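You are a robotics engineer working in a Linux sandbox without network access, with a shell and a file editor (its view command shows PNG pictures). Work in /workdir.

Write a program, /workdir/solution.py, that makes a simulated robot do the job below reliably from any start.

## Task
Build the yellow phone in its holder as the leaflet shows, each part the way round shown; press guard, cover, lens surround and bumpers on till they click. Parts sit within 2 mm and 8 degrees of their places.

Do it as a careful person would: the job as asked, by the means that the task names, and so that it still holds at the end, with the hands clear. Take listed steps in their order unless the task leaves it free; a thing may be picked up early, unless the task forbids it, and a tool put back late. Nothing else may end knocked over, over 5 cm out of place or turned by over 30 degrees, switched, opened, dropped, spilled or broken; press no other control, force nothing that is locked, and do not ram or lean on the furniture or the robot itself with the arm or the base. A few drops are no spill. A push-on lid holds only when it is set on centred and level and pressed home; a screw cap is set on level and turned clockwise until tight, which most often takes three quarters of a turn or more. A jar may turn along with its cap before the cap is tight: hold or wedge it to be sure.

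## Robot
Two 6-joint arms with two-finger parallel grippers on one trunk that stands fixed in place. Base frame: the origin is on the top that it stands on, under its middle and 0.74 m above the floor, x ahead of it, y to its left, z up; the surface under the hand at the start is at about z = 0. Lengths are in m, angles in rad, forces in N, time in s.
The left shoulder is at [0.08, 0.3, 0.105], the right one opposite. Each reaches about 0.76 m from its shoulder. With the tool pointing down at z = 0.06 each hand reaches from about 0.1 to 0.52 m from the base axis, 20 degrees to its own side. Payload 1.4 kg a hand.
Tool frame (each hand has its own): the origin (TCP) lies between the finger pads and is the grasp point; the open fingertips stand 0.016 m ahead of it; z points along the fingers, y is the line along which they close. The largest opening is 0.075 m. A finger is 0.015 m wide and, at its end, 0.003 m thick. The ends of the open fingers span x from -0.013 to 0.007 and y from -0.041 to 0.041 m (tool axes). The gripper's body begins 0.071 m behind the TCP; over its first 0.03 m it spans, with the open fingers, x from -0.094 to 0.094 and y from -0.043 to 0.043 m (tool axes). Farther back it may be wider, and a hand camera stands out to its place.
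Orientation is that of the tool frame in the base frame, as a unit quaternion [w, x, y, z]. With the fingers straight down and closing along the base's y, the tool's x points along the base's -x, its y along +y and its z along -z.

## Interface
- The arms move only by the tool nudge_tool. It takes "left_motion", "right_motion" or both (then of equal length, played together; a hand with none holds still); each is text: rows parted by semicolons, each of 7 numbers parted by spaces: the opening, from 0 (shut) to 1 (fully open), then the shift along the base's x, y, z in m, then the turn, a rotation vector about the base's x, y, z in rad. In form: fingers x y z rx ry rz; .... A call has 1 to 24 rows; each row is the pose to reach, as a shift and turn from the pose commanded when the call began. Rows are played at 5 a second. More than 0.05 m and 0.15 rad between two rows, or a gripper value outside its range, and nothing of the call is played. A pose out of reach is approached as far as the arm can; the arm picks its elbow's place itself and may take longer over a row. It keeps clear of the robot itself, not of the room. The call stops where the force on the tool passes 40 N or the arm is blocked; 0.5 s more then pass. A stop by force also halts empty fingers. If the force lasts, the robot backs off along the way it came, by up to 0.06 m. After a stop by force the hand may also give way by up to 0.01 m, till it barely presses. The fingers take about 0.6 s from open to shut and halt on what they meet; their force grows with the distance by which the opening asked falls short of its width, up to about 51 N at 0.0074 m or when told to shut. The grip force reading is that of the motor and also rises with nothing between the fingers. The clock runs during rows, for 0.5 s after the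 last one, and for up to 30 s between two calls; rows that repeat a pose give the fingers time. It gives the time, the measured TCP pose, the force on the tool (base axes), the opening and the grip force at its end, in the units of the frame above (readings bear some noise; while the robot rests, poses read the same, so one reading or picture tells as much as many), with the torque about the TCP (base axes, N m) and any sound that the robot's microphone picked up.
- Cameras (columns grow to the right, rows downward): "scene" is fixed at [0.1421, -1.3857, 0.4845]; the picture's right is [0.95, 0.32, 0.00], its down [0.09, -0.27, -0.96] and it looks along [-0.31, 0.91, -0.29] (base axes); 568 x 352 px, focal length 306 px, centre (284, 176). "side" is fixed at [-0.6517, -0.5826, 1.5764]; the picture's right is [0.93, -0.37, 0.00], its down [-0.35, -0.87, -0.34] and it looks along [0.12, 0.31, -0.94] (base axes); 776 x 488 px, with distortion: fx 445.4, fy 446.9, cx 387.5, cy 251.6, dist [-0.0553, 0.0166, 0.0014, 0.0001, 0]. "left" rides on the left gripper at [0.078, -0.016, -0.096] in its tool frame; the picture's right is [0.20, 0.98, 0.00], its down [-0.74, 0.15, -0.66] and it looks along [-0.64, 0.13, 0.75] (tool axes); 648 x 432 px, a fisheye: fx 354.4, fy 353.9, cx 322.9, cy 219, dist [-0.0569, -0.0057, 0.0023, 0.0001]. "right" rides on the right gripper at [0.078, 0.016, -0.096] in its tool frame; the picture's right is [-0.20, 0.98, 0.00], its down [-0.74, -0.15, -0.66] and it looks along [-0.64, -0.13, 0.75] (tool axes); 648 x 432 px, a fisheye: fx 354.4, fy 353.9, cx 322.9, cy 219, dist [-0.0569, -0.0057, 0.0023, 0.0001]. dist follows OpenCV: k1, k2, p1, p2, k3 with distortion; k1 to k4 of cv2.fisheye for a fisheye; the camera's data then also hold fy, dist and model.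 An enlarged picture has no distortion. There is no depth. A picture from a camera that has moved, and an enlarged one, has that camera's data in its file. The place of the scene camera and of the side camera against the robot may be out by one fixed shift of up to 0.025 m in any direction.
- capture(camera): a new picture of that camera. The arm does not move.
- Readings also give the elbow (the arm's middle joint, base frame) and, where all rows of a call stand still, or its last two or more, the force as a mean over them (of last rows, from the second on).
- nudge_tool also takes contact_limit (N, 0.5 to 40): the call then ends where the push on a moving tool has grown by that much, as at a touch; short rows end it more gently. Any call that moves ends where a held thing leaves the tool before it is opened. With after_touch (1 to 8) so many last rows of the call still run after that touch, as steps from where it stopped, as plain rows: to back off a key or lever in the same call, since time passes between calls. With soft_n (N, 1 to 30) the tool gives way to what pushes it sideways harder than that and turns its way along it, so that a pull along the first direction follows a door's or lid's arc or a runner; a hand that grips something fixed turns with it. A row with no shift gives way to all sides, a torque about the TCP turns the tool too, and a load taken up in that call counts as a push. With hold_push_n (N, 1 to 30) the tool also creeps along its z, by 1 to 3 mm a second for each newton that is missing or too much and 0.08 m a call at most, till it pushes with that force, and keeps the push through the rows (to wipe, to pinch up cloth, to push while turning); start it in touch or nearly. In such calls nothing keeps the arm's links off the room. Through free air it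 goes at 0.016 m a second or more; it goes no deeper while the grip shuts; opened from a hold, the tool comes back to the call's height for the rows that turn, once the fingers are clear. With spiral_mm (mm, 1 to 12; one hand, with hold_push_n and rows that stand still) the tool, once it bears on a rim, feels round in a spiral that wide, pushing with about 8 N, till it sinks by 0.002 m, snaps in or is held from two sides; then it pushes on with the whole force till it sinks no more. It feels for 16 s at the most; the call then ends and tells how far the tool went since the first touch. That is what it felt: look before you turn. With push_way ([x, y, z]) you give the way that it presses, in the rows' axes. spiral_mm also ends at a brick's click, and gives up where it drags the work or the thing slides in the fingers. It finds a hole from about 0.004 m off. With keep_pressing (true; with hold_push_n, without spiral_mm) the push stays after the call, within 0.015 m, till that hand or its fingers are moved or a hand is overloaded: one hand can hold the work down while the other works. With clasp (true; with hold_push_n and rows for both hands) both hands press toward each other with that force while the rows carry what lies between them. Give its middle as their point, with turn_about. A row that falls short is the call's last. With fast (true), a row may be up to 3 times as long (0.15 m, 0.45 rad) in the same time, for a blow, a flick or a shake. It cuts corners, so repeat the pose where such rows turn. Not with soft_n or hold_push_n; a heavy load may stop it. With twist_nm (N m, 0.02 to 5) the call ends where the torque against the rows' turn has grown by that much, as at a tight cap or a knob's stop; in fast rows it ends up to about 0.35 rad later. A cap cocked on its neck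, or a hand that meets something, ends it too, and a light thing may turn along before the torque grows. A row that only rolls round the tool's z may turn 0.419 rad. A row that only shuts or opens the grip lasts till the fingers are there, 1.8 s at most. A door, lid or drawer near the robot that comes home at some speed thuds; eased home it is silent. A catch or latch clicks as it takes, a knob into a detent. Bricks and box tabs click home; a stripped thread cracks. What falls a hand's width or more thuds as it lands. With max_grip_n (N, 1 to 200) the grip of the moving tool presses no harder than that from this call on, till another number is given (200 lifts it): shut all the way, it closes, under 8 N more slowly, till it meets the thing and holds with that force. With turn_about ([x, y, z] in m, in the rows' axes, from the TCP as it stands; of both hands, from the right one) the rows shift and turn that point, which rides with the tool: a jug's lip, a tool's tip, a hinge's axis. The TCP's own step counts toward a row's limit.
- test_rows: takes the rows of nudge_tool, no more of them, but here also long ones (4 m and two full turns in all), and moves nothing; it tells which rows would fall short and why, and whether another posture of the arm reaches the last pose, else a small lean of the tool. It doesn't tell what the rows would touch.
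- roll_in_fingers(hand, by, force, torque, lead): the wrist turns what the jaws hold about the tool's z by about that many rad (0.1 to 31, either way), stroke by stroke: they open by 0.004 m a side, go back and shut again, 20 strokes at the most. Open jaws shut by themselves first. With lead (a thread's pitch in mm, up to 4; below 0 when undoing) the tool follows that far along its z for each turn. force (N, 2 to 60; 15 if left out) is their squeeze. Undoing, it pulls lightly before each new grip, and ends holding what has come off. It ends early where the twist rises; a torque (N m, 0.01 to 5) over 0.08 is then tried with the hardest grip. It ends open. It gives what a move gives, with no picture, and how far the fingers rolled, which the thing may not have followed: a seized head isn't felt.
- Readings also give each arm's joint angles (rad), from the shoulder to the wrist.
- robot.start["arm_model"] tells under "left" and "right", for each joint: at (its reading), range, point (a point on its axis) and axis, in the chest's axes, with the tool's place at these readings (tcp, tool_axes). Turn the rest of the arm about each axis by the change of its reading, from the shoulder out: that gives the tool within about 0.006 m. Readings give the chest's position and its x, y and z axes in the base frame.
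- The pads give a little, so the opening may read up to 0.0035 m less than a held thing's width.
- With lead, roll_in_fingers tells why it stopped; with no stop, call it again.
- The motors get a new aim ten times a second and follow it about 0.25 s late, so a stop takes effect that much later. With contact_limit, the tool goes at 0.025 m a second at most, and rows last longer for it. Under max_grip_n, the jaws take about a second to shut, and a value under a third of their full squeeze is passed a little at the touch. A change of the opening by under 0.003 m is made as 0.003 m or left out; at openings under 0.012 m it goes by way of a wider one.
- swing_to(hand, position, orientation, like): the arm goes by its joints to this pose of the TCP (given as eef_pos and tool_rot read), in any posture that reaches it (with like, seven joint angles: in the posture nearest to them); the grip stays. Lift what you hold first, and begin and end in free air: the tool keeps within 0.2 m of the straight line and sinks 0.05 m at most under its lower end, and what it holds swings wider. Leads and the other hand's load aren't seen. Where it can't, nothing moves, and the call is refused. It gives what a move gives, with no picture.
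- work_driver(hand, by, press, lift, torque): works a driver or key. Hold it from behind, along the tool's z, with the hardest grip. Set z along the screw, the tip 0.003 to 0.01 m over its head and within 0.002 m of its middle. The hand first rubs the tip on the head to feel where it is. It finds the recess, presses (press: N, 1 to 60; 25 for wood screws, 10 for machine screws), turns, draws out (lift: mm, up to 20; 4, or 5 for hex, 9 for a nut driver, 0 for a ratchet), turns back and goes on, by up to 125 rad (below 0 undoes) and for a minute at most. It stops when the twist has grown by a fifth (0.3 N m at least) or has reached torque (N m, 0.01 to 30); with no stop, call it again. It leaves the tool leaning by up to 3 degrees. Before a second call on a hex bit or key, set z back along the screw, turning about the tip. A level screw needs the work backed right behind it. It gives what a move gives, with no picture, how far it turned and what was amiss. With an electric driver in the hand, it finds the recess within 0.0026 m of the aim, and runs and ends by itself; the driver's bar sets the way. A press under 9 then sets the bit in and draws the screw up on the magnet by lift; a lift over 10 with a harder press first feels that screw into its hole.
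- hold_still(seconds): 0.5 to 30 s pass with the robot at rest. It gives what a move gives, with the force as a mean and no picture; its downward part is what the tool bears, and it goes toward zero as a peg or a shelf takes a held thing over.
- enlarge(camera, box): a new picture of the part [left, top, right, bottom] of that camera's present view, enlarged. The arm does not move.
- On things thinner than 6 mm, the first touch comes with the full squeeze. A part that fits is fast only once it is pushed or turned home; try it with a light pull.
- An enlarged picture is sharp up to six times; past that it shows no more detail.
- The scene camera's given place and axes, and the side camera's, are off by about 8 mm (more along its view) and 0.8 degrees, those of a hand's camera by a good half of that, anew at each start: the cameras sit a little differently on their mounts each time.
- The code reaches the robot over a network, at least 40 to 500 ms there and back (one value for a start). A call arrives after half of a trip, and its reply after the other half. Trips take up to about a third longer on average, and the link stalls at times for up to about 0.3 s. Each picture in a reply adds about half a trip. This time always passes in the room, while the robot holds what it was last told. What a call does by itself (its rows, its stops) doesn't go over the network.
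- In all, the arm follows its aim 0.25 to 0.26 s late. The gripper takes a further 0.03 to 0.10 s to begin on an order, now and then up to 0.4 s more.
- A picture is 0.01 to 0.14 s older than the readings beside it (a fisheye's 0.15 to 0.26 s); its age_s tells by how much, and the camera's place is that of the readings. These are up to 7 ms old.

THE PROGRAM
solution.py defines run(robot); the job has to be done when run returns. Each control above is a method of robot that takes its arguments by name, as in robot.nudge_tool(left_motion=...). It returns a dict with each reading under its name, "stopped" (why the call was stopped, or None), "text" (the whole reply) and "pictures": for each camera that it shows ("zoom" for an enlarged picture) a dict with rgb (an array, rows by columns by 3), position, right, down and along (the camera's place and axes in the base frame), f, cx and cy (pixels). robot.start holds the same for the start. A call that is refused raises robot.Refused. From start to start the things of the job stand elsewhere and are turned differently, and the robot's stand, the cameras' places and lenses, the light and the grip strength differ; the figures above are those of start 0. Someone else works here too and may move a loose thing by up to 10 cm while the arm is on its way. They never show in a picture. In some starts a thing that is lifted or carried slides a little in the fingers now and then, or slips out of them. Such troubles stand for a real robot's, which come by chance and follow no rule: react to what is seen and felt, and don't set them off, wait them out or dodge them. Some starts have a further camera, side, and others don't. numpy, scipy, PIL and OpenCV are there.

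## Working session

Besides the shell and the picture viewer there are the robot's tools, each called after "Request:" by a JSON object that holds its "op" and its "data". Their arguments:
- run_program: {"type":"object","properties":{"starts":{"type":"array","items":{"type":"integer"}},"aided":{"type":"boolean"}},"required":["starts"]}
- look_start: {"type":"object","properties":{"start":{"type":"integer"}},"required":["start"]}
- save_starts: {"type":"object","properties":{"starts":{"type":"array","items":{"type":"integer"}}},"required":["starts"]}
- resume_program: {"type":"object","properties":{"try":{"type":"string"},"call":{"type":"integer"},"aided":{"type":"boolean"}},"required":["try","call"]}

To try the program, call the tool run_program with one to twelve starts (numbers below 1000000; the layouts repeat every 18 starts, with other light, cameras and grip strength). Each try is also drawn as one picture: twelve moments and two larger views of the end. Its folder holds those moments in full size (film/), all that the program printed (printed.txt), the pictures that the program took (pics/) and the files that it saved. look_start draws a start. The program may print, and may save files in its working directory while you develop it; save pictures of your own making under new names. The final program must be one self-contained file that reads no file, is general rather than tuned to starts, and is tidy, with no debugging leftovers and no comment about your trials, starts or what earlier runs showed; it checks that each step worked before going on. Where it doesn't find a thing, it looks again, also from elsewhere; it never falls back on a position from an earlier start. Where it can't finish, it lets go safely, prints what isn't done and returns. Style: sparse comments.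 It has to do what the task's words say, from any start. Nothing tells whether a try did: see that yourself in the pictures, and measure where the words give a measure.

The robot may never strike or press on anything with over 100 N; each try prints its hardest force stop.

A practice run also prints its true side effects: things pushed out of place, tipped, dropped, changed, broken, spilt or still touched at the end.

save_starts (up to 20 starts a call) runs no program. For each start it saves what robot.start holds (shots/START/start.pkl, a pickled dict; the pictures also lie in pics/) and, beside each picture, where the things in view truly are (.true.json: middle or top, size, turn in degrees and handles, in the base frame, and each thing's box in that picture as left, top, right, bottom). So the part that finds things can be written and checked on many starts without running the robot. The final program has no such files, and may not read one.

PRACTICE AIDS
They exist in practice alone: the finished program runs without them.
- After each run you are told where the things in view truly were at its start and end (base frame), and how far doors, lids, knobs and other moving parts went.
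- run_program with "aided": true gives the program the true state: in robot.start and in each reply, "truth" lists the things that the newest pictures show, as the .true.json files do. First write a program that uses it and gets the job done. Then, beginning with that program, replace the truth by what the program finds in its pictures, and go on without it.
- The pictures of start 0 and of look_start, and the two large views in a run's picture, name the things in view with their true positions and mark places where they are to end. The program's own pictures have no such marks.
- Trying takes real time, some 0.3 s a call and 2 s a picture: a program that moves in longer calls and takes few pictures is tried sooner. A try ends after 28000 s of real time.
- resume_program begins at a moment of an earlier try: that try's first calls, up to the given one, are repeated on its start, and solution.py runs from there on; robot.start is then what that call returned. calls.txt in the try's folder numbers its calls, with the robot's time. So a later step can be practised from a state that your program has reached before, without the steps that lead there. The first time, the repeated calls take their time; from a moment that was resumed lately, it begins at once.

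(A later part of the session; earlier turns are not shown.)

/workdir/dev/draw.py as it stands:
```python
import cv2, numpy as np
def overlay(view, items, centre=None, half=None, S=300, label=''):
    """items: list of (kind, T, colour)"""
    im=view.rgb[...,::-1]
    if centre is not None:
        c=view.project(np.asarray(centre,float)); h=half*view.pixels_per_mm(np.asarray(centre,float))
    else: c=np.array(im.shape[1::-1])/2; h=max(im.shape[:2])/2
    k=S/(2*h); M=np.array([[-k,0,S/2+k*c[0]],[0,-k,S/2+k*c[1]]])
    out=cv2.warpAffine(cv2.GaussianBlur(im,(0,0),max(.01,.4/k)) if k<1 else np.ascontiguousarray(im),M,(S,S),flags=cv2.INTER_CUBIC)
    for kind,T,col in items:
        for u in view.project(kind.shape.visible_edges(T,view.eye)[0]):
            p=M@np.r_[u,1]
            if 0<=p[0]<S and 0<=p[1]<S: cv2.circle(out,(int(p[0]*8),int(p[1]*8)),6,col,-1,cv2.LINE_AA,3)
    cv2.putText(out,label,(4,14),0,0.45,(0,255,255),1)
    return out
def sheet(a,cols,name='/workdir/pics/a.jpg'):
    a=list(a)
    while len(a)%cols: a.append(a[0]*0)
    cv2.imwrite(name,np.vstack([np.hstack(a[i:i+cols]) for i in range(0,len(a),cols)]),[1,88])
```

View /workdir/pics/a.jpg

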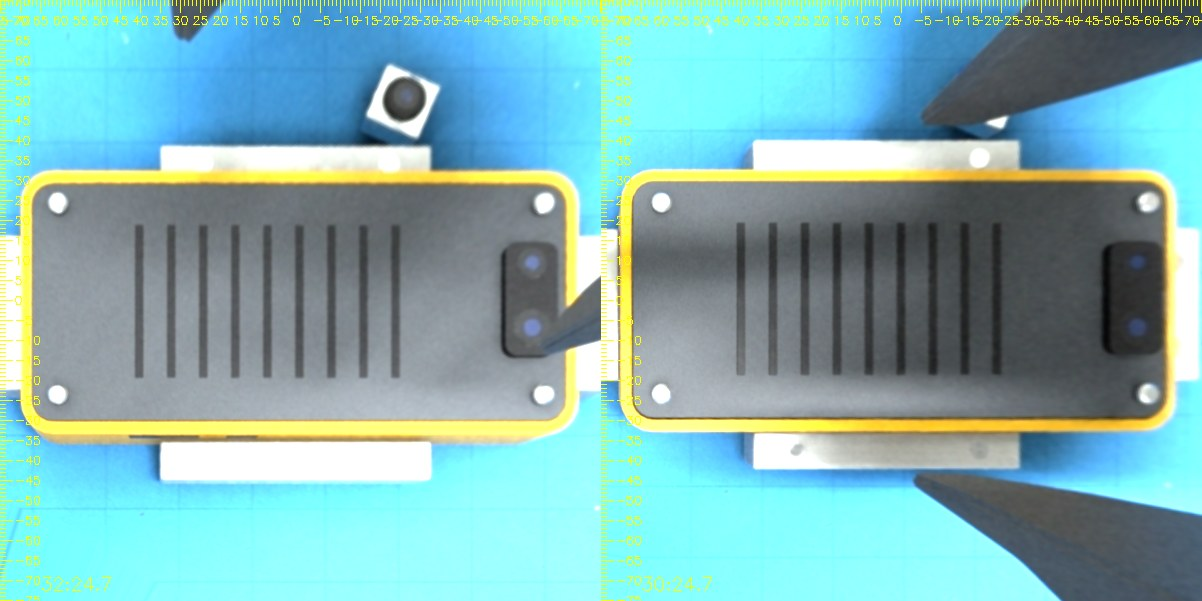

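```bash
cd /workdir && awk '/===== bumper/{c++} c==3{print}' runs/019_start16/trace.txt | cut -c1-170 | head -34;  awk '/===== bumper/{c++} c==4{print}' runs/019_start16/trace.txt | grep -E 'track|rig' | cut -c1-170
```

```text
===== bumper right final cost 4.9 hold [-7.12 -0.    1.28] tilts 39.000014515908305 39.003049867468405 10.45 20.45 [ 23.6 -60.   24.7]
.776 r 7  [-238.5 -131.6   42.8] off [ 1.1 -0.4 -0.8] [ 0.  -0.1 -0.4] F [2.  0.9 0. ] op 21.0  
.777 r 3  [-237.3 -131.4   24.8] off [-0.1 -0.6 -1.4] [-0.   0.1 -0.3] F [-0.5  0.8 -0.1] op 21.0  
  rig 0.00 0 [ 0.  0. -0.] [-0. -0.  0.] sd [3.  3.  2.5]
  track bumper [-234.7 -131.4    2.8] t0 y1 w252 sh0.74 su0.95 [-1.96  0.32 -0.  ] [-0.    0.   -0.74]
  [pic 63 track]
.782 r 16  [-239.6 -130.4   16.1] off [ 0.2 -1.2  0.1] [-0.  0.  0.] F [-0.2  0.5  0.1] op 21.0  
.786 r 16  [-239.7 -131.2   16.3] off [ 0.3 -0.4 -0.1] [-0. -0.  0.] F [ 1.4  0.2 -0.6] op 21.0  
  rig 0.00 0 [-0. -0. -0.] [ 0. -0. -0.] sd [1. 1. 1.]
  track bumper [-234.8 -131.5    2.8] t0 y2 w237 sh0.74 su0.91 [-0.12 -0.   -0.  ] [-0.01  0.    0.27]
  [pic 64 track]
.788 r 4  [-239.3 -130.9   13.6] off [-0.2 -0.6 -8.4] [-0.1  0.3  0.3] F [-0.5  1.   7.7] op 20.7  
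.790 r 5  [-239.3 -130.7   14.5] off [ -0.1  -0.8 -16.1] [ 0.2 -0.5  0.2] F [ 1.3  0.3 14.4] op 20.7  
  ground -10.513871827807534
.794 r 16  [-239.5 -131.     5.5] off [ 0.  -0.6 -0.1] [-0.  -0.1 -0.2] F [0.5 0.4 0. ] op 21.0  
.798 r 16  [-239.5 -131.5    5.4] off [ 0. -0.  0.] [-0.  -0.1 -0.1] F [ 0.4  0.9 -0.6] op 21.0  
  rig 0.00 0 [ 0.  0. -0.] [-0. -0.  0.] sd [1. 1. 1.]
  track bumper [-234.8 -130.5    2.8] t0 y2 w58 sh0.48 su0.35 [-0.05  0.95 -0.  ] [-0.    0.   -0.04]
  [pic 65 track]
  miss [ 0.03  0.91 -0.01]
.803 r 16  [-239.4 -130.5    5.6] off [-0.2 -0.2 -0.2] [ 0.  -0.1 -0.1] F [0.5 0.5 0. ] op 21.0  
  rig 0.00 0 [-0.  0. -0.] [ 0. -0.  0.] sd [1. 1. 1.]
  track bumper [-234.8 -130.2    2.8] t0 y1 w69 sh0.49 su0.43 [0.08 0.28 0.  ] [ 0.   -0.   -0.05]
  [pic 66 track]
  miss [-0.08  0.12  0.25]
.806 r 2 {'max_grip_n': 12} [-239.3 -130.6    5.6] off [-0.3  0.  -0.2] [ 0.  -0.1 -0. ] F [-0.9 -0.6 -0.2] op 0.0  
.807 r 2  [-239.3 -130.6    5.6] off [-0.3  0.  -0.2] [ 0.  -0.1 -0. ] F [-1.  -0.5  0.4] op 0.0  
  held 0.0 10.45
!!! the fingers did not get hold of the bumper
.808 r 2 {'max_grip_n': 200} [-239.3 -130.6    5.6] off [-0.3  0.  -0.2] [ 0.  -0.1 -0. ] F [ 0.5  0.7 -0.7] op 0.0  
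.810 r 7  [-239.3 -131.    41.2] off [-0.   0.4  0.8] [ 0.  -0.1  0.1] F [ 1.2 -0.7  0. ] op 0.0  
.814 r 13  [-216.8 -111.1   50.8] off [0.2 0.1 0.3] [ 0.6 -0.2  0.5] F [-2.  -0.9 -1. ] op 75.0  
.815 r 2  [-217.  -111.    50.8] off [ 0.3 -0.   0.3] [ 0.5 -0.3  0.5] F [ 1.  -0.3  0.3] op 75.0  
  rig 0.00 0 [ 0. -0. -0.] [-0. -0.  0.] sd [3.  3.  2.5]
===== bumper right final cost 4.9 hold [-7.12  0.    1.28] tilts 39.000004624892995 38.98891991258287 10.45 20.45 [ 23.6 -60.   24.7]
  rig 0.00 0 [-0. -0.  0.] [ 0.  0. -0.] sd [3.  3.  2.5]
  track bumper [-233.9 -132.1    2.8] t0 y-3 w210 sh0.71 su0.85 [-0.98 -0.25 -0.  ] [-0.   -0.    0.08]
  [pic 68 track]
  rig 0.00 0 [0. 0. 0.] [-0.  0. -0.] sd [1. 1. 1.]
  track bumper [-234.  -132.     2.8] t0 y-3 w182 sh0.72 su0.77 [-0.11  0.09 -0.  ] [-0.   -0.    0.21]
  [pic 69 track]
  rig 0.00 0 [ 0.  0. -0.] [-0.  0. -0.] sd [1. 1. 1.]
  track bumper [-234.2 -130.9    2.8] t0 y-3 w40 sh0.37 su0.29 [-0.25  1.11 -0.  ] [-0.    0.    0.01]
  [pic 70 track]
  rig 0.00 0 [ 0. -0. -0.] [ 0. -0. -0.] sd [3.  3.  2.5]
```

```bash
cd /workdir && python3 dev/v.py 019_start16 4 330 62 63 64:25 65:25; cp pics/a.jpg pics/b.jpg; grep -E 'rig|tile' runs/019_start16/trace.txt | head -48 | grep rig | cut -c1-110 | tail -22
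```

```text
  rig 0.51 284 [ 0.14 -0.53  2.42] [-0.33 -0.25  0.23] sd [0.37 0.52 0.69]
  rig 0.45 453 [-0.71 -1.33  1.7 ] [-0.28 -0.3   0.17] sd [0.28 0.43 0.7 ]
  rig 0.55 225 [-0.1   0.78 -1.33] [0.3  0.35 0.07] sd [0.32 0.37 0.28]
  rig 0.66 657 [-0.37 -0.42  0.17] [ 0.25 -0.   -0.18] sd [0.17 0.25 0.14]
  rig 0.66 953 [-0.38  0.48  1.35] [ 0.22 -0.01 -0.19] sd [0.13 0.22 0.21]
  rig 0.60 69 [0.52 0.56 1.56] [ 0.2  -0.07 -0.01] sd [0.98 1.   1.27]
  rig 0.71 221 [0.66 1.18 1.43] [ 0.37 -0.11  0.05] sd [0.39 0.87 0.73]
  rig 0.83 273 [0.52 0.85 1.5 ] [ 0.39 -0.25  0.01] sd [0.43 0.88 0.7 ]
  rig 0.55 345 [ 0.22 -1.58  0.13] [-0.    0.03  0.09] sd [0.07 0.15 0.16]
===== cover right final cost 1.9 hold [0.2  0.   1.45] tilts 8.001505173949255 7.928070083852333 59.4 69.4 [ 0
  rig 0.48 220 [ 1.51 -2.1   0.3 ] [-0.24 -0.19 -0.19] sd [0.12 0.09 0.15]
  rig 0.49 192 [-0.33  0.06 -0.47] [ 0.06  0.04 -0.03] sd [0.12 0.07 0.12]
  rig 0.44 157 [-0.06  0.34 -0.26] [0.08 0.03 0.07] sd [0.1  0.07 0.12]
  rig 0.45 158 [0.41 0.11 0.23] [ 0.05 -0.03 -0.  ] sd [0.1  0.07 0.12]
  rig 0.42 140 [-0.55 -0.18 -0.11] [-0.03  0.07 -0.05] sd [0.11 0.08 0.14]
  rig 0.42 138 [0.06 0.22 0.32] [0.01 0.01 0.08] sd [0.12 0.08 0.14]
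  rig 0.91 84 [ 1.72 -1.17 -0.23] [-0.08  0.02 -0.2 ] sd [0.15 0.12 0.56]
  rig 1.00 163 [-0.19 -0.1  -0.41] [-0.08  0.01  0.19] sd [0.06 0.05 0.13]
  rig 0.64 305 [ 0.01 -0.32 -0.2 ] [-0.1  -0.03 -0.05] sd [0.07 0.04 0.1 ]
  rig 0.99 192 [-0.13 -1.   -1.47] [-0.09  0.02 -0.04] sd [0.15 0.05 0.2 ]
  rig 0.85 180 [ 0.36 -0.14  0.53] [ 0.1  -0.01 -0.06] sd [0.21 0.38 0.23]
  rig 0.84 201 [ 1.21 -1.43  0.12] [ 0.36 -0.03 -0.15] sd [0.28 0.17 0.27]
```

View /workdir/pics/b.jpg

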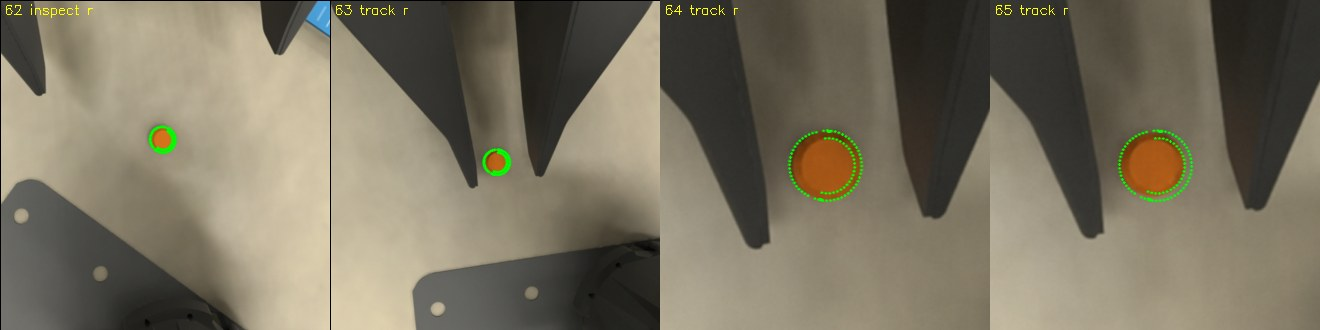

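```bash
cd /workdir && ls runs/019_start16/film runs/019_start12/film | tr '\n' ' '; python3 - <<'EOF'
import cv2,glob,numpy as np
f=sorted(glob.glob('/workdir/runs/019_start16/film/*'))
print([cv2.imread(x).shape for x in f[:2]])
ims=[cv2.imread(x) for x in f[8:12]]
ims=[cv2.resize(i,(640,400)) for i in ims]
cv2.imwrite('/workdir/pics/a.jpg',np.vstack([np.hstack(ims[:2]),np.hstack(ims[2:])]))
EOF
```

```text
runs/019_start12/film: 00_0s.png 01_51s.png 02_104s.png 03_208s.png 04_333s.png 05_516s.png 06_835s.png 07_1028s.png 08_1275s.png 09_1568s.png 10_1934s.png 11_2296s.png  runs/019_start16/film: 00_0s.png 01_39s.png 02_77s.png 03_143s.png 04_216s.png 05_305s.png 06_472s.png 07_658s.png 08_859s.png 09_1010s.png 10_1182s.png 11_1352s.png [(400, 640, 3), (400, 640, 3)]
```

View /workdir/pics/a.jpg

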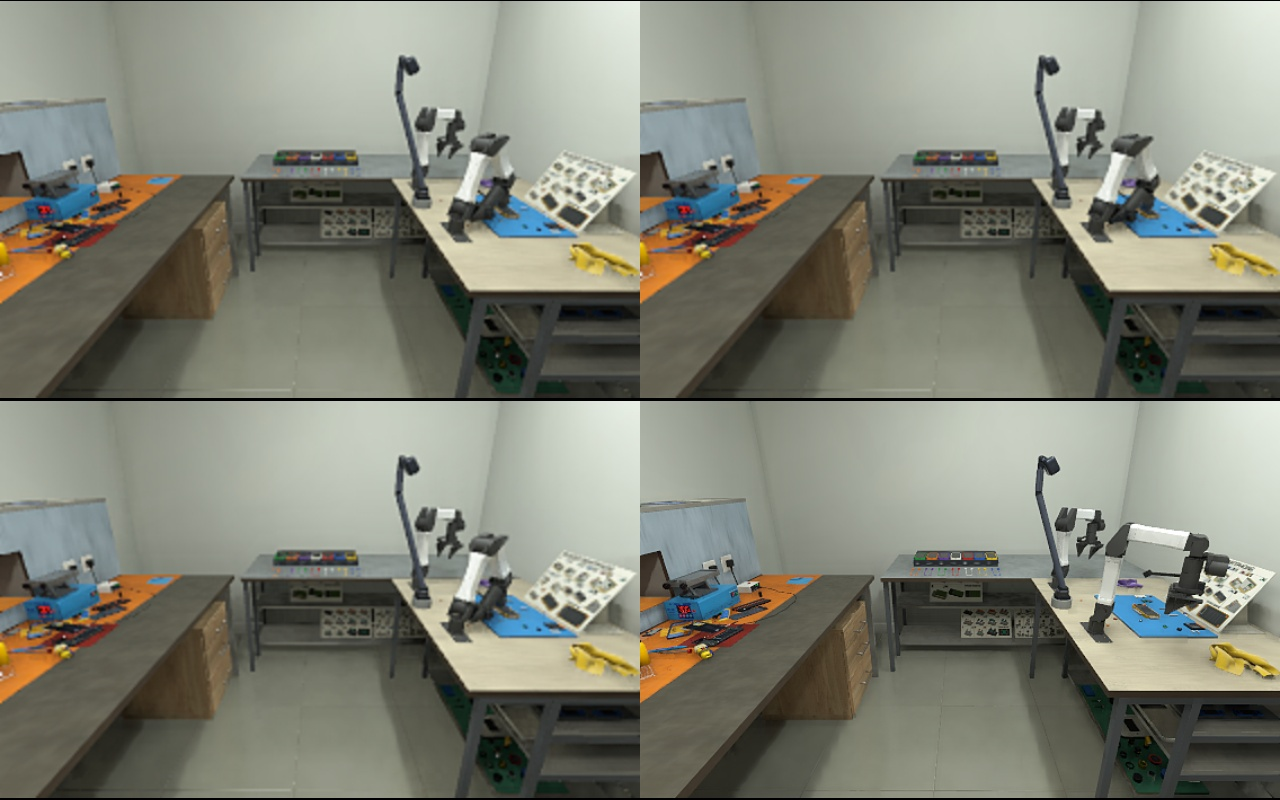

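```bash
cd /workdir && ls runs/019_start16 | head; grep -n -E '^\s*(3[0-9][0-9])\b' runs/019_start16/calls.txt | awk 'NR>=35 && NR<=42' | cut -c1-220; tail -12 runs/019_start16/trace.txt | cut -c1-420
```

```text
calls.txt
film
film.png
log.pkl
pics
printed.txt
solution.py
trace.txt
334:334 768.4 s nudge_tool
335:335 770.9 s nudge_tool
336:336 772.1 s nudge_tool
337:337 772.4 s enlarge
338:338 776.0 s nudge_tool
339:339 777.4 s nudge_tool
340:340 777.7 s enlarge
341:341 782.1 s nudge_tool
  miss [-0.42  0.75  0.02]
.1340 r 2 {'max_grip_n': 12} [-239.  -133.     5.7] off [ 0.1 -0.2 -0.3] [ 0.  -0.  -0.1] F [-1.  -0.8  0.5] op 0.0  
.1341 r 2  [-239.  -133.     5.7] off [ 0.1 -0.2 -0.3] [ 0.  -0.  -0.1] F [0.3 0.1 0.5] op 0.0  
  held 0.0 10.45
!!! the fingers did not get hold of the bumper
.1343 r 2 {'max_grip_n': 200} [-239.  -133.     5.7] off [ 0.1 -0.2 -0.3] [ 0.  -0.  -0.1] F [ 0.5 -0.2 -0.3] op 0.0  
.1345 r 7  [-238.8 -133.3   42. ] off [-0.2  0.3  0. ] [ 0.1 -0.2  0. ] F [ 0.6 -0.1 -0.8] op 0.0  
.1346 r 2  [-238.9 -133.3   69. ] off [0.1 0.  3.4] [-0.   0.1  0. ] F [-0.9  0.3 -0.4] op 0.0  
.1348 r 10  [-218.7 -136.    84.4] off [ 106.6 -189.6   66.3] [ -7.  -36.3 -45.2] F [-1.2  0.   0.2] op 75.0 BROKEN ['right hand out of reach, approached as far as the arm can: row 2 (row 2: joint 4 at its end (1 is at the shoulder); short by 0.025 m and 0.122 rad)']
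.1349 r 9  [-198.4 -143.8   88.9] off [  85.3 -181.1   61.8] [ -8.2 -31.6 -40.2] F [ 0.2 -0.5 -0.2] op 75.0 BROKEN ['right hand out of reach, approached as far as the arm can: row 2 (row 2: joint 4 at its end (1 is at the shoulder); short by 0.026 m and 0.105 rad)']
.1352 r 8  [-117.2 -318.2  150.6] off [-1.   2.4 -0.6] [-0.1 -0.2 -0.1] F [ 2.6 -1.2  1.8] op 75.0  
END real 840 s, cpu 75 s
```

```bash
cd /workdir && awk '/===== bumper/{c++} c>=5 && c<=7{print}' runs/019_start12/trace.txt | grep -v -E '^  rig|^\.[0-9]+ . 16' | cut -c1-150 | head -90
```

```text
===== bumper left relay cost 7.0 hold [-0.66  0.    0.42] tilts 39.000000000029445 39.138224165161716 10.45 16.45 [-92.   -97.35  10.17]
.1586 l 24  [-106.4   41.4   46.7] off [-1.2 -0.7 -1.7] [-0.1  0.5  0.3] F [-0.3 -0.7  0.1] op 16.2  
.1588 l 3  [-90.2  40.5  43.2] off [-0.5  0.1 -1.2] [-0.4  0.3  0.4] F [ 2.6  0.3 -0.1] op 16.2  
.1589 l 3  [-89.9  40.3  32.8] off [-0.7  0.3 -1.1] [-0.4  0.2  0.3] F [ 0.8 -0.9  0.8] op 16.2  
  track bumper [-89.3  43.2  13. ] t91 y-29 w60 sh0.63 su0.39 [-0.12 -0.13 -0.  ] [ 0.   -0.   -0.17]
  [pic 114 track]
  track bumper [-89.1  43.6  13. ] t91 y-28 w66 sh0.51 su0.47 [ 0.23  0.39 -0.  ] [-0.    0.    0.16]
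  [pic 115 track]
.1597 l 4  [-88.8  41.1  15.7] off [-1.7 -0.3 -1.9] [-0.2  0.2  0.2] F [ 0.3 -1.6  1. ] op 16.2  
  track bumper [-89.   43.8  13. ] t91 y-28 w92 sh0.51 su0.56 [0.09 0.14 0.  ] [-0.    0.    0.15]
  [pic 116 track]
  miss [-0.1  -0.02  0.42]
.1603 l 2 {'max_grip_n': 12} [-90.4  41.   14.5] off [ 0.   0.2 -0.3] [-0.3 -0.   0.2] F [0.8 0.  0.5] op 7.0  
.1604 l 2  [-90.4  41.   14.5] off [ 0.   0.2 -0.3] [-0.3 -0.   0.2] F [-0.3  1.   1. ] op 7.0  
  held 7.0 10.45
.1606 l 3  [-90.8  40.9  21. ] off [0.4 0.1 1.5] [-0.1 -0.3 -0.1] F [ 0.   0.4 -0.9] op 7.0  
.1607 l 2  [-91.1  41.5  40.3] off [ 0.5 -0.7  1.8] [-0.1 -0.2 -0.1] F [-0.9 -0.2 -0.7] op 7.0  
.1613 l 24  [-90.9 -95.   43.3] off [-1.2 -1.  -1.3] [-0.  -0.2 -0.6] F [ 2.  -1.4  0.2] op 7.0  
.1615 l 4  [-91.5 -96.4  23.4] off [-0.5  0.5 -3.1] [ 0.1 -0.1 -0.2] F [ 0.  -0.7 -0.4] op 7.0  
  slide bumper [-90.4 -97.2  24.9] t14 y-150 w-13 sh-0.31 su0.37 [ 0.    0.01 -0.02] [0.82 0.03 0.02]
  in hand bumper [-90.4 -97.1  24.8] t13 y-150 w-12 sh-0.30 su0.38 [ 0.05 -0.    0.02] [ 0.    0.1  -0.02]
  [pic 117 in hand]
.1626 l 5  [-91.5 -96.3  14.3] off [-0.5  0.3 -3. ] [ 0.1 -0.  -0. ] F [ 1.7 -0.8 -0.3] op 7.0  
.1627 l 2 {'max_grip_n': 200} [-92.2 -95.8  12.8] off [ 0.2 -0.2 -1.5] [ 0.2  0.  -0. ] F [ 0.1 -0.1  0.2] op 13.0  
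.1629 l 2  [-92.2 -95.8  12.8] off [ 0.2 -0.2 -1.5] [ 0.2  0.  -0. ] F [-0.8 -0.2  0. ] op 13.0  
.1631 l 6  [-91.8 -93.9  24.2] off [-0.5 -1.9  2.7] [-0.2 -0.1 -0.2] F [-1.3  1.   0. ] op 13.0  
.1632 l 2 {'max_grip_n': 200} [-92.9 -94.5  24.2] off [ 0.6 -1.3  2.6] [-0.4 -0.  -0.1] F [ 0.7  0.2 -0.7] op 17.0  
.1634 l 3  [-93.4 -93.8  39.3] off [ 0.5 -0.7  2.8] [-0.  -0.1  0.1] F [ 0.4  0.4 -0.8] op 17.0  
.1635 l 2  [-93.2 -94.1  77. ] off [-0.1  0.4  3. ] [-0.1 -0.1 -0. ] F [ 0.3  0.3 -0.9] op 17.0  
.1640 l 19  [-136.8  387.8  149.8] off [-2.  -0.2  0.2] [-0.1 -0.1  0.2] F [-1.1 -1.3 -1.9] op 74.6  
.1643 r 12  [-91.1 -99.4  72.3] off [-0.4  1.  -0.2] [-0.1 -0.2 -0.1] F [3.2 2.7 1.3] op 74.8  
.1644 r 2  [-90.3 -99.6  72.2] off [-1.1  1.2 -0.1] [-0.1 -0.1  0. ] F [ 0.1 -0.4  0.2] op 74.8  
  inspect bumper [-91.6 -96.2  11.8] t180 y7 w254 sh0.57 su0.99
  [pic 118 inspect]
===== bumper left relay cost 6.9 hold [ 1.94  0.   -1.93] tilts 39.000009833053724 37.983125286244274 10.45 20.45 [-82.59  36.45  15.14]
.1650 r 12  [-141.1 -455.4  150.8] off [-2.7  0.4 -0.8] [0.1 0.1 0.1] F [ 0.7 -0.6  0.2] op 74.8  
.1655 l 19  [-89.4 -97.6  43. ] off [-1.9 -1.3 -1. ] [-0.2  0.1 -0.5] F [ 1.1 -1.1  2.4] op 20.5  
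.1656 l 2  [-90.3 -97.9  34.8] off [-1.  -1.  -2.4] [-0.1  0.2 -0.3] F [-0.1 -0.7  0.2] op 20.5  
  track bumper [-91.5 -96.9  11.8] t180 y7 w171 sh0.21 su0.84 [ 0.11 -0.74 -0.  ] [-0.01 -0.   -0.14]
  [pic 119 track]
  track bumper [-91.5 -97.1  11.8] t180 y7 w116 sh0.10 su0.74 [ 0.03 -0.22 -0.  ] [-0.01 -0.   -0.  ]
  [pic 120 track]
.1663 l 4  [-92.1 -99.9  16.4] off [ 1.  0. -2.] [0.1 0.1 0. ] F [ 0.4 -0.6  0.3] op 20.5  
  track bumper [-91.4 -97.3  11.8] t180 y7 w74 sh-0.10 su0.69 [ 0.05 -0.2  -0.  ] [ 0.    0.   -0.02]
  [pic 121 track]
  miss [ 0.18 -0.38  0.24]
.1682 l 2 {'max_grip_n': 12} [-90.7 -99.8  14.6] off [-0.   0.1 -0.2] [ 0.1 -0.1 -0.1] F [ 0.1 -0.8 -0.9] op 5.9  
.1684 l 2  [-90.8 -99.9  14.6] off [ 0.1  0.2 -0.2] [ 0.1 -0.1 -0.1] F [0.6 0.1 1.2] op 6.7  
  held 6.7 10.45
.1685 l 3  [-91.4 -98.8  19.2] off [ 0.6 -1.   3.4] [-0.3 -0.1  0.1] F [-1.5  0.8 -0.5] op 6.7  
.1686 l 2  [-91.4 -97.4  39.8] off [ 0.  -1.4  2.3] [-0.2 -0.2 -0.2] F [ 1.2 -1.4  0.4] op 6.7  
.1692 l 22  [-82.   36.8  42.2] off [-0.5  0.  -0.2] [-0.1  0.5  0.3] F [-0.7 -0.3  0.8] op 6.7  
.1693 l 3  [-82.4  36.8  24. ] off [ 0.   0.  -1.4] [-0.1  0.3  0.4] F [-0.5  0.   0.4] op 6.7  
  slide bumper [-82.5  33.9  26. ] t79 y150 w27 sh0.30 su0.35 [-2.72 -4.84 -1.35] [153.   -89.74   1.58]
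  in hand bumper [-82.5  33.8  26. ] t79 y150 w16 sh0.24 su0.25 [0.12 0.02 0.03] [ 0.   -0.07 -0.01]
  [pic 122 in hand]
.1700 l 5  [-80.6  36.4  13.7] off [-0.3  0.3 -2.2] [ 0.2  0.2 -0.1] F [-0.2  0.5  0.1] op 6.7  
.1701 l 2 {'max_grip_n': 200} [-80.3  36.2  13.7] off [-0.6  0.4 -2.2] [ 0.2  0.1 -0.1] F [-0.8  0.6  0.8] op 12.7  
.1703 l 2  [-80.3  36.3  13.6] off [-0.6  0.3 -2.1] [ 0.2  0.1 -0.1] F [-0.2  1.1  0.3] op 12.7  
.1705 l 6  [-81.6  36.8  26.1] off [ 1.2 -0.4  1.6] [-0.3 -0.7 -0. ] F [-0.9 -0.5 -0.8] op 12.7  
.1706 l 2 {'max_grip_n': 200} [-81.4  36.8  26.1] off [ 1.  -0.4  1.7] [-0.2 -0.8 -0. ] F [ 0.1  0.4 -0.2] op 16.7  
.1708 l 3  [-82.   37.3  40.6] off [ 0.7 -0.5  1.4] [-0.1 -0.4 -0.1] F [ 0.1  0.6 -1.2] op 16.7  
.1713 l 2  [-81.4  33.   71.3] off [-0.7  0.5 -0.8] [ 0.1  0.3 -0.4] F [-0.4  0.6  0.5] op 75.0  
  inspect bumper [-82.   35.6  13.9] t84 y-26 w152 sh0.61 su0.80
  [pic 123 inspect]
.1717 l 11  [-82.   33.   69.8] off [-0.2  0.5  0.8] [-0.2 -0.3  0.2] F [ 0.   0.2 -0.4] op 75.0  
.1718 l 2  [-82.2  33.   69.8] off [-0.   0.5  0.8] [-0.2 -0.3  0.2] F [0.4 0.1 0.1] op 75.0  
  inspect bumper [-81.2  37.   13.1] t90 y150 w145 sh0.62 su0.72
  [pic 124 inspect]
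.1725 l 22  [-82.1  33.3  70.4] off [-0.1  0.2  0.2] [ 0.  -0.  -0.2] F [ 1.  -1.6  0.7] op 75.0  
.1726 l 2  [-81.8  33.5  70.3] off [-0.4 -0.   0.3] [ 0.  -0.  -0.3] F [ 0.8 -0.7 -0.4] op 75.0  
  inspect bumper [-81.8  36.2  12.9] t91 y150 w146 sh0.49 su0.70
  [pic 125 inspect]
===== bumper left relay cost 7.4 hold [ 1.38 -0.    1.31] tilts 39.00000000002947 39.138131027086644 10.45 20.45 [-83.68  34.57  10.16]
.1731 l 6  [-82.8  33.2  40.7] off [-0.5  0.3  1.3] [-0.4 -0.  -0.1] F [ 0.7 -0.5 -0.4] op 20.8  
.1732 l 2  [-82.9  33.5  33.8] off [-0.4 -0.  -1. ] [-0.3  0.2 -0.1] F [-0.9 -0.6  0.5] op 20.8  
  track bumper [-82.6  33.7  12.9] t89 y150 w94 sh0.18 su0.61 [ 2.05  2.57 -0.11] [-155.55   90.58   -0.7 ]
  [pic 126 track]
!!! the bumper is not as it was
.1734 l 2 {'max_grip_n': 200} [-81.8  32.7  33.8] off [-0.6  0.3 -1.3] [ 0.   0.1 -0.1] F [ 0.4 -0.3 -0.2] op 24.8  
.1736 l 2  [-82.9  33.3  38.7] off [ 1.  -0.6  3.4] [-0.2 -0.3  0.1] F [-0.4  0.7 -0.3] op 24.8  
.1737 l 1  [-83.   33.2  40.6] off [0.1 0.1 1.4] [-0.1 -0.1  0. ] F [-0.7  0.5 -0.5] op 24.8  
.1740 l 13  [-81.6  37.2  68.3] off [-0.3 -1.1 -0.5] [0.4 0.1 0.1] F [ 2.  -0.2 -0.1] op 75.0  
.1742 l 2  [-81.8  37.   68.2] off [ 0.  -0.9 -0.4] [0.4 0.  0.2] F [ 0.2  0.  -0.1] op 75.0  
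  inspect bumper [-81.9  35.8  13.8] t94 y-28 w111 sh0.61 su0.59
  [pic 127 inspect]
.1746 l 11  [-81.1  36.6  67.1] off [-0.7 -0.5  0.9] [-0.2 -0.3  0.3] F [-0.1 -0.7 -0.7] op 75.0  
.1747 l 2  [-81.   36.6  67.1] off [-0.7 -0.5  0.9] [-0.3 -0.3  0.4] F [ 1.3 -1.2 -0.2] op 75.0  
  inspect bumper [-81.5  36.6  14.1] t90 y150 w127 sh0.61 su0.61
  [pic 128 inspect]
```

```bash
cd /workdir; cat build.sh; wc -l src/* dev/*.py; cat src/a_geometry.py src/b_shapes.py
```

```text
#!/bin/bash
# ./build.sh                -> final solution.py (lines tagged #DBG removed)
# ./build.sh dev/common.py  -> solution.py with tracing
cd /workdir; cat src/*.py | grep -v '#DBG' > lib.py
if [ $# -eq 0 ]; then cp lib.py solution.py; else cat src/*.py "$@" > solution.py; fi
python3 -m py_compile solution.py && wc -l solution.py
   104 src/a_geometry.py
   142 src/b_shapes.py
   117 src/c_view.py
    98 src/d_rig.py
   291 src/e_arm.py
    71 src/f_locate.py
    73 src/g_parts.py
   136 src/h_bench.py
   288 src/i_sight.py
   212 src/j_plan.py
   409 src/k_work.py
    80 dev/base0.py
    42 dev/common.py
    11 dev/crop.py
    19 dev/draw.py
    19 dev/e1.py
    34 dev/e10.py
    34 dev/e11.py
    19 dev/e2.py
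    10 dev/e3.py
    21 dev/e4.py
    28 dev/e5.py
    21 dev/e6.py
    37 dev/e7.py
    35 dev/e8.py
   132 dev/e9.py
     9 dev/ed.py
    40 dev/fitfinger.py
    44 dev/fitframe.py
    62 dev/fitparts.py
     4 dev/late.py
     8 dev/lsheet.py
    41 dev/off.py
    33 dev/p.py
    20 dev/rect.py
    18 dev/sheet.py
    24 dev/t1.py
    14 dev/t10.py
    17 dev/t11.py
    12 dev/t12.py
    12 dev/t13.py
    13 dev/t14.py
    15 dev/t15.py
    19 dev/t16.py
    10 dev/t17.py
    13 dev/t2.py
    16 dev/t3.py
    14 dev/t4.py
    13 dev/t5.py
    25 dev/t6.py
    16 dev/t7.py
    18 dev/t8.py
    10 dev/t9.py
    35 dev/v.py
    48 dev/vis0.py
  3106 total
"""Builds the yellow phone. Lengths are in mm and poses are 4 x 4 matrices.

Work axes: the origin lies on the table under the phone's middle, y points to its camera end.
Tool axes: the robot's, with the origin moved to the very end of the fingers.
"""
import cv2
import numpy as np
from scipy.optimize import least_squares
from scipy.spatial import ConvexHull
from scipy.spatial.transform import Rotation

X, Y, Z = np.eye(3)
DOWN = np.diag([-1.0, 1.0, -1.0])
DEG = np.pi / 180


class Trouble(Exception):
    """A step did not work out."""


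class Slipped(Trouble):
    """What was held has left the fingers."""


def turn(v):
    """Rotation matrices of rotation vectors."""
    v = np.asarray(v, float)
    angle = np.linalg.norm(v, axis=-1)[..., None, None] + 1e-12
    k = np.cross(np.eye(3), v[..., None, :]) / angle
    return np.eye(3) + np.sin(angle) * k + (1 - np.cos(angle)) * k @ k


def rotvec(R):
    return Rotation.from_matrix(R).as_rotvec()


def pose(p=(0, 0, 0), R=np.eye(3)):
    p, R = np.asarray(p, float), np.asarray(R, float)
    T = np.zeros(np.broadcast_shapes(p.shape[:-1], R.shape[:-2]) + (4, 4))
    T[..., :3, :3], T[..., :3, 3], T[..., 3, 3] = R, p, 1
    return T


inv = np.linalg.inv


def apply(T, points):
    return np.asarray(points, float) @ T[:3, :3].T + T[:3, 3]


def shifted(T, shift=(0, 0, 0), spin=(0, 0, 0)):
    """T shifted, and turned about its own origin, in the outer axes."""
    return pose(T[..., :3, 3] + shift, turn(spin) @ T[..., :3, :3])


def gap(A, B):
    """The shift and the turn that lead from B to A."""
    return np.concatenate([A[..., :3, 3] - B[..., :3, 3],
                           rotvec(A[..., :3, :3] @ np.swapaxes(B[..., :3, :3], -1, -2))], -1)


def norm(v):
    return np.linalg.norm(v, axis=-1)


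def unit(v):
    return v / (norm(v)[..., None] + 1e-12)


def tilt_of(T):
    return np.arccos(np.clip(T[2, 2], -1, 1))


def solid(points):
    """The planes of the points' convex hull."""
    return np.unique(ConvexHull(points).equations.round(5), axis=0)


def box(x0, x1, y0, y1, z0, z1):
    return np.array([[-1, 0, 0, x0], [1, 0, 0, -x1], [0, -1, 0, y0], [0, 1, 0, -y1],
                     [0, 0, -1, z0], [0, 0, 1, -z1]], float)


def placed(solids, T):
    return [s @ inv(T) for s in solids]


def clearance(points, solids):
    """How far the points lie outside the solids; below 0 inside."""
    out = np.full(points.shape[:-1], 99.0)
    for s in solids:
        out = np.minimum(out, (points @ s[:, :3].T + s[:, 3]).max(-1))
    return out


def hidden(points, eye, solids, skin=0.0):
    """Which points have one of the solids between them and the eye."""
    out = np.zeros(len(points), bool)
    ray = unit(eye - points)
    for s in solids:
        speed = ray @ s[:, :3].T + 1e-9
        t = -(points @ s[:, :3].T + s[:, 3] + skin) / speed
        out |= np.maximum(np.where(speed < 0, t, 0).max(1), 0) < np.where(speed > 0, t, 1e9).min(1)
    return out


class Block:
    """An upright block with rounded corners; a flat one is a mark on the block under it."""

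    def __init__(self, size, z, colour, at=(0, 0), corner=0.0, bevel=0.0, hollow=False):
        self.half, self.z, self.at = np.array(size, float) / 2, z, np.array(at, float)
        self.corner, self.bevel = max(corner, bevel), bevel
        self.colour, self.hollow = colour, hollow

    def outline(self, step):
        """Points round the block, with their outward normals and the length each stands for."""
        rows = []
        core = self.half - self.corner
        for k in range(4):
            out = turn(Z * k * np.pi / 2)[:2, 0]
            along = np.array([-out[1], out[0]])
            depth, reach = abs(out) @ self.half, abs(along) @ core
            n = int(np.ceil(2 * reach / step - 1e-6))
            for t in (np.arange(n) + 0.5) / max(n, 1) * 2 - 1:
                rows.append([*(out * depth + along * reach * t), *out, 2 * reach / n])
            n = int(np.ceil(self.corner * np.pi / 2 / min(step, 2.0))) if self.corner > 0.8 else 0
            for a in (k + (np.arange(n) + 0.5) / max(n, 1)) * np.pi / 2:
                d = np.array([np.cos(a), np.sin(a)])
                rows.append([*((out + along) * core + d * self.corner), *d, self.corner * np.pi / 2 / n])
        rows = np.array(rows)
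        flat = np.zeros((len(rows), 1))
        return np.hstack([rows[:, :2] + self.at, flat]), np.hstack([rows[:, 2:4], flat]), rows[:, 4]

    def planes(self):
        a = np.arange(0, 360, 22.5 if self.corner > 2 else 45 if self.corner > 0.8 else 90) * DEG
        n = np.c_[np.cos(a), np.sin(a)]
        reach = abs(n) @ (self.half - self.corner) + self.corner + n @ self.at
        return np.vstack([np.c_[n, 0 * a, -reach], [0, 0, -1, self.z[0]], [0, 0, 1, -self.z[1]]])

    def hull(self):
        if self.corner > 0.8:
            ring = self.outline(2 * self.half.max())[0]
        else:
            ring = np.array([(*(self.at + self.half * (i, j)), 0) for i in (1, -1) for j in (1, -1)])
        return np.vstack([ring + Z * z for z in self.z])

    def covers(self, points):
        q = np.maximum(abs(points[:, :2] - self.at) - self.half + self.corner, 0)
        return norm(q) <= self.corner + 1e-6


class Shape:
    """Edges, coloured surface points and solids of a thing made of blocks."""

    def __init__(self, blocks, step=1.0, patch=1.2, walls=None):
        self.blocks = blocks
        self.solids = walls or [b.planes() for b in blocks if b.z[1] > b.z[0] and not b.hollow]
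        self.skin = 0.12 + 0.3 * max(b.bevel for b in blocks)
        self.edges = np.vstack([e for i in range(len(blocks)) for e in self.block_edges(i, step)])
        self.faces = np.vstack([f for i in range(len(blocks)) for f in self.block_faces(i, patch)])

    def block_edges(self, i, step):
        """Rows of: point, the normals of both faces, radius, kind, block."""
        b = self.blocks[i]
        P, N, _ = b.outline(step)
        N = -N if b.hollow else N
        up = np.tile(Z, (len(P), 1))

        def rows(points, n1, n2, radius, kind):
            return np.c_[points, n1, n2, np.tile([radius, kind, i], (len(points), 1))]

        if b.z[0] == b.z[1]:
            yield rows(P + Z * b.z[1], up, N, 0, FOOT)
            return
        yield rows(P - N * b.bevel + Z * (b.z[1] - b.bevel), up, N, b.bevel, RIDGE)
        if i == 0:
            yield rows(P - N * b.bevel + Z * (b.z[0] + b.bevel), -up, N, b.bevel, RIDGE)
        else:
            yield rows(P + Z * b.z[0], N, up, 0, FOOT)
        heights = np.arange(b.z[0] + 1, b.z[1] - 0.7, step)[:, None]
        if len(heights) and not b.hollow:
            for sx, sy in ((1, 1), (1, -1), (-1, 1), (-1, -1)):
                axis = np.r_[b.at + (b.half - b.corner) * (sx, sy), 0] + heights * Z
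                yield rows(axis, 0 * axis + sx * X, 0 * axis + sy * Y, b.corner, RIDGE)

    def block_faces(self, i, step):
        """Rows of: point, normal, area, colour."""
        b = self.blocks[i]
        if b.colour is None:
            yield np.zeros((0, 8))
            return

        def rows(points, normal, area):
            return np.c_[points, normal + 0 * points, area + 0 * points[:, 0], np.full(len(points), b.colour)]

        n = np.ceil(2 * b.half / step).astype(int)
        grid = (np.mgrid[:n[0], :n[1]].reshape(2, -1).T + 0.5) / n * 2 * b.half - b.half + b.at
        grid = np.c_[grid, np.zeros(len(grid))]
        grid = grid[b.covers(grid)]
        top = grid
        for later in self.blocks[i + 1:]:
            if later.hollow:
                grid = grid[~later.covers(grid)]
            if later.z[1] >= b.z[1] >= later.z[0]:
                top = top[~later.covers(top)]
        yield rows(top + Z * b.z[1], Z, np.prod(2 * b.half / n))
        if i == 0:
            yield rows(grid + Z * b.z[0], -Z, np.prod(2 * b.half / n))
        height = b.z[1] - b.z[0]
        P, N, length = b.outline(step)
        for k in range(levels := int(np.ceil(height / step))):
            yield rows(P + Z * (b.z[0] + height * (k + 0.5) / levels), N, length * height / levels)

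    def visible_edges(self, T, eye, others=()):
        """Points, tangents, a direction out of the thing, whether on its silhouette, and rows."""
        eye_here = apply(inv(T), eye)
        E = self.edges
        P, n1, n2, radius = E[:, :3], E[:, 3:6], E[:, 6:9], E[:, 9:10]
        ray = unit(eye_here - P)
        f1, f2 = (ray * n1).sum(1), (ray * n2).sum(1)
        tangent = np.cross(n1, n2)
        ridge = E[:, 10] == RIDGE
        rim = ridge & (f1 * f2 < 0)
        crease = ridge & (np.minimum(f1, f2) > 0.12) & (radius[:, 0] < 0.9)
        out = unit(np.cross(tangent, ray))
        out *= np.sign((out * np.where(rim[:, None], n1 + n2, n2 - n1 * ridge[:, None])).sum(1))[:, None]
        out[~ridge] *= np.sign((out * (n2 * (n1[:, 2:] > 0.5) + n1 * (n1[:, 2:] < 0.5))).sum(1))[~ridge, None]
        P = P + radius * np.where(rim[:, None], out, unit(n1 + n2))
        rows = np.flatnonzero(rim | crease | (~ridge & (f1 > 0.1)))
        rows = rows[~hidden(P[rows], eye_here, self.solids, self.skin)]
        rows = rows[~hidden(apply(T, P[rows]), eye, others)]
        R = T[:3, :3].T
        return apply(T, P[rows]), tangent[rows] @ R, out[rows] @ R, rim[rows], rows

    def visible_faces(self, T, eye, others=()):
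        """Points, the area that each shows, its colour and how far it faces up."""
        eye_here = apply(inv(T), eye)
        F = self.faces
        facing = (unit(eye_here - F[:, :3]) * F[:, 3:6]).sum(1)
        rows = np.flatnonzero(facing > 0.05)
        rows = rows[~hidden(F[rows, :3], eye_here, self.solids, 0.12)]
        rows = rows[~hidden(apply(T, F[rows, :3]), eye, others)]
        return apply(T, F[rows, :3]), F[rows, 6] * facing[rows], F[rows, 7].astype(int), F[rows, 3:6] @ T[2, :3]


RIDGE, FOOT = 0, 1
```

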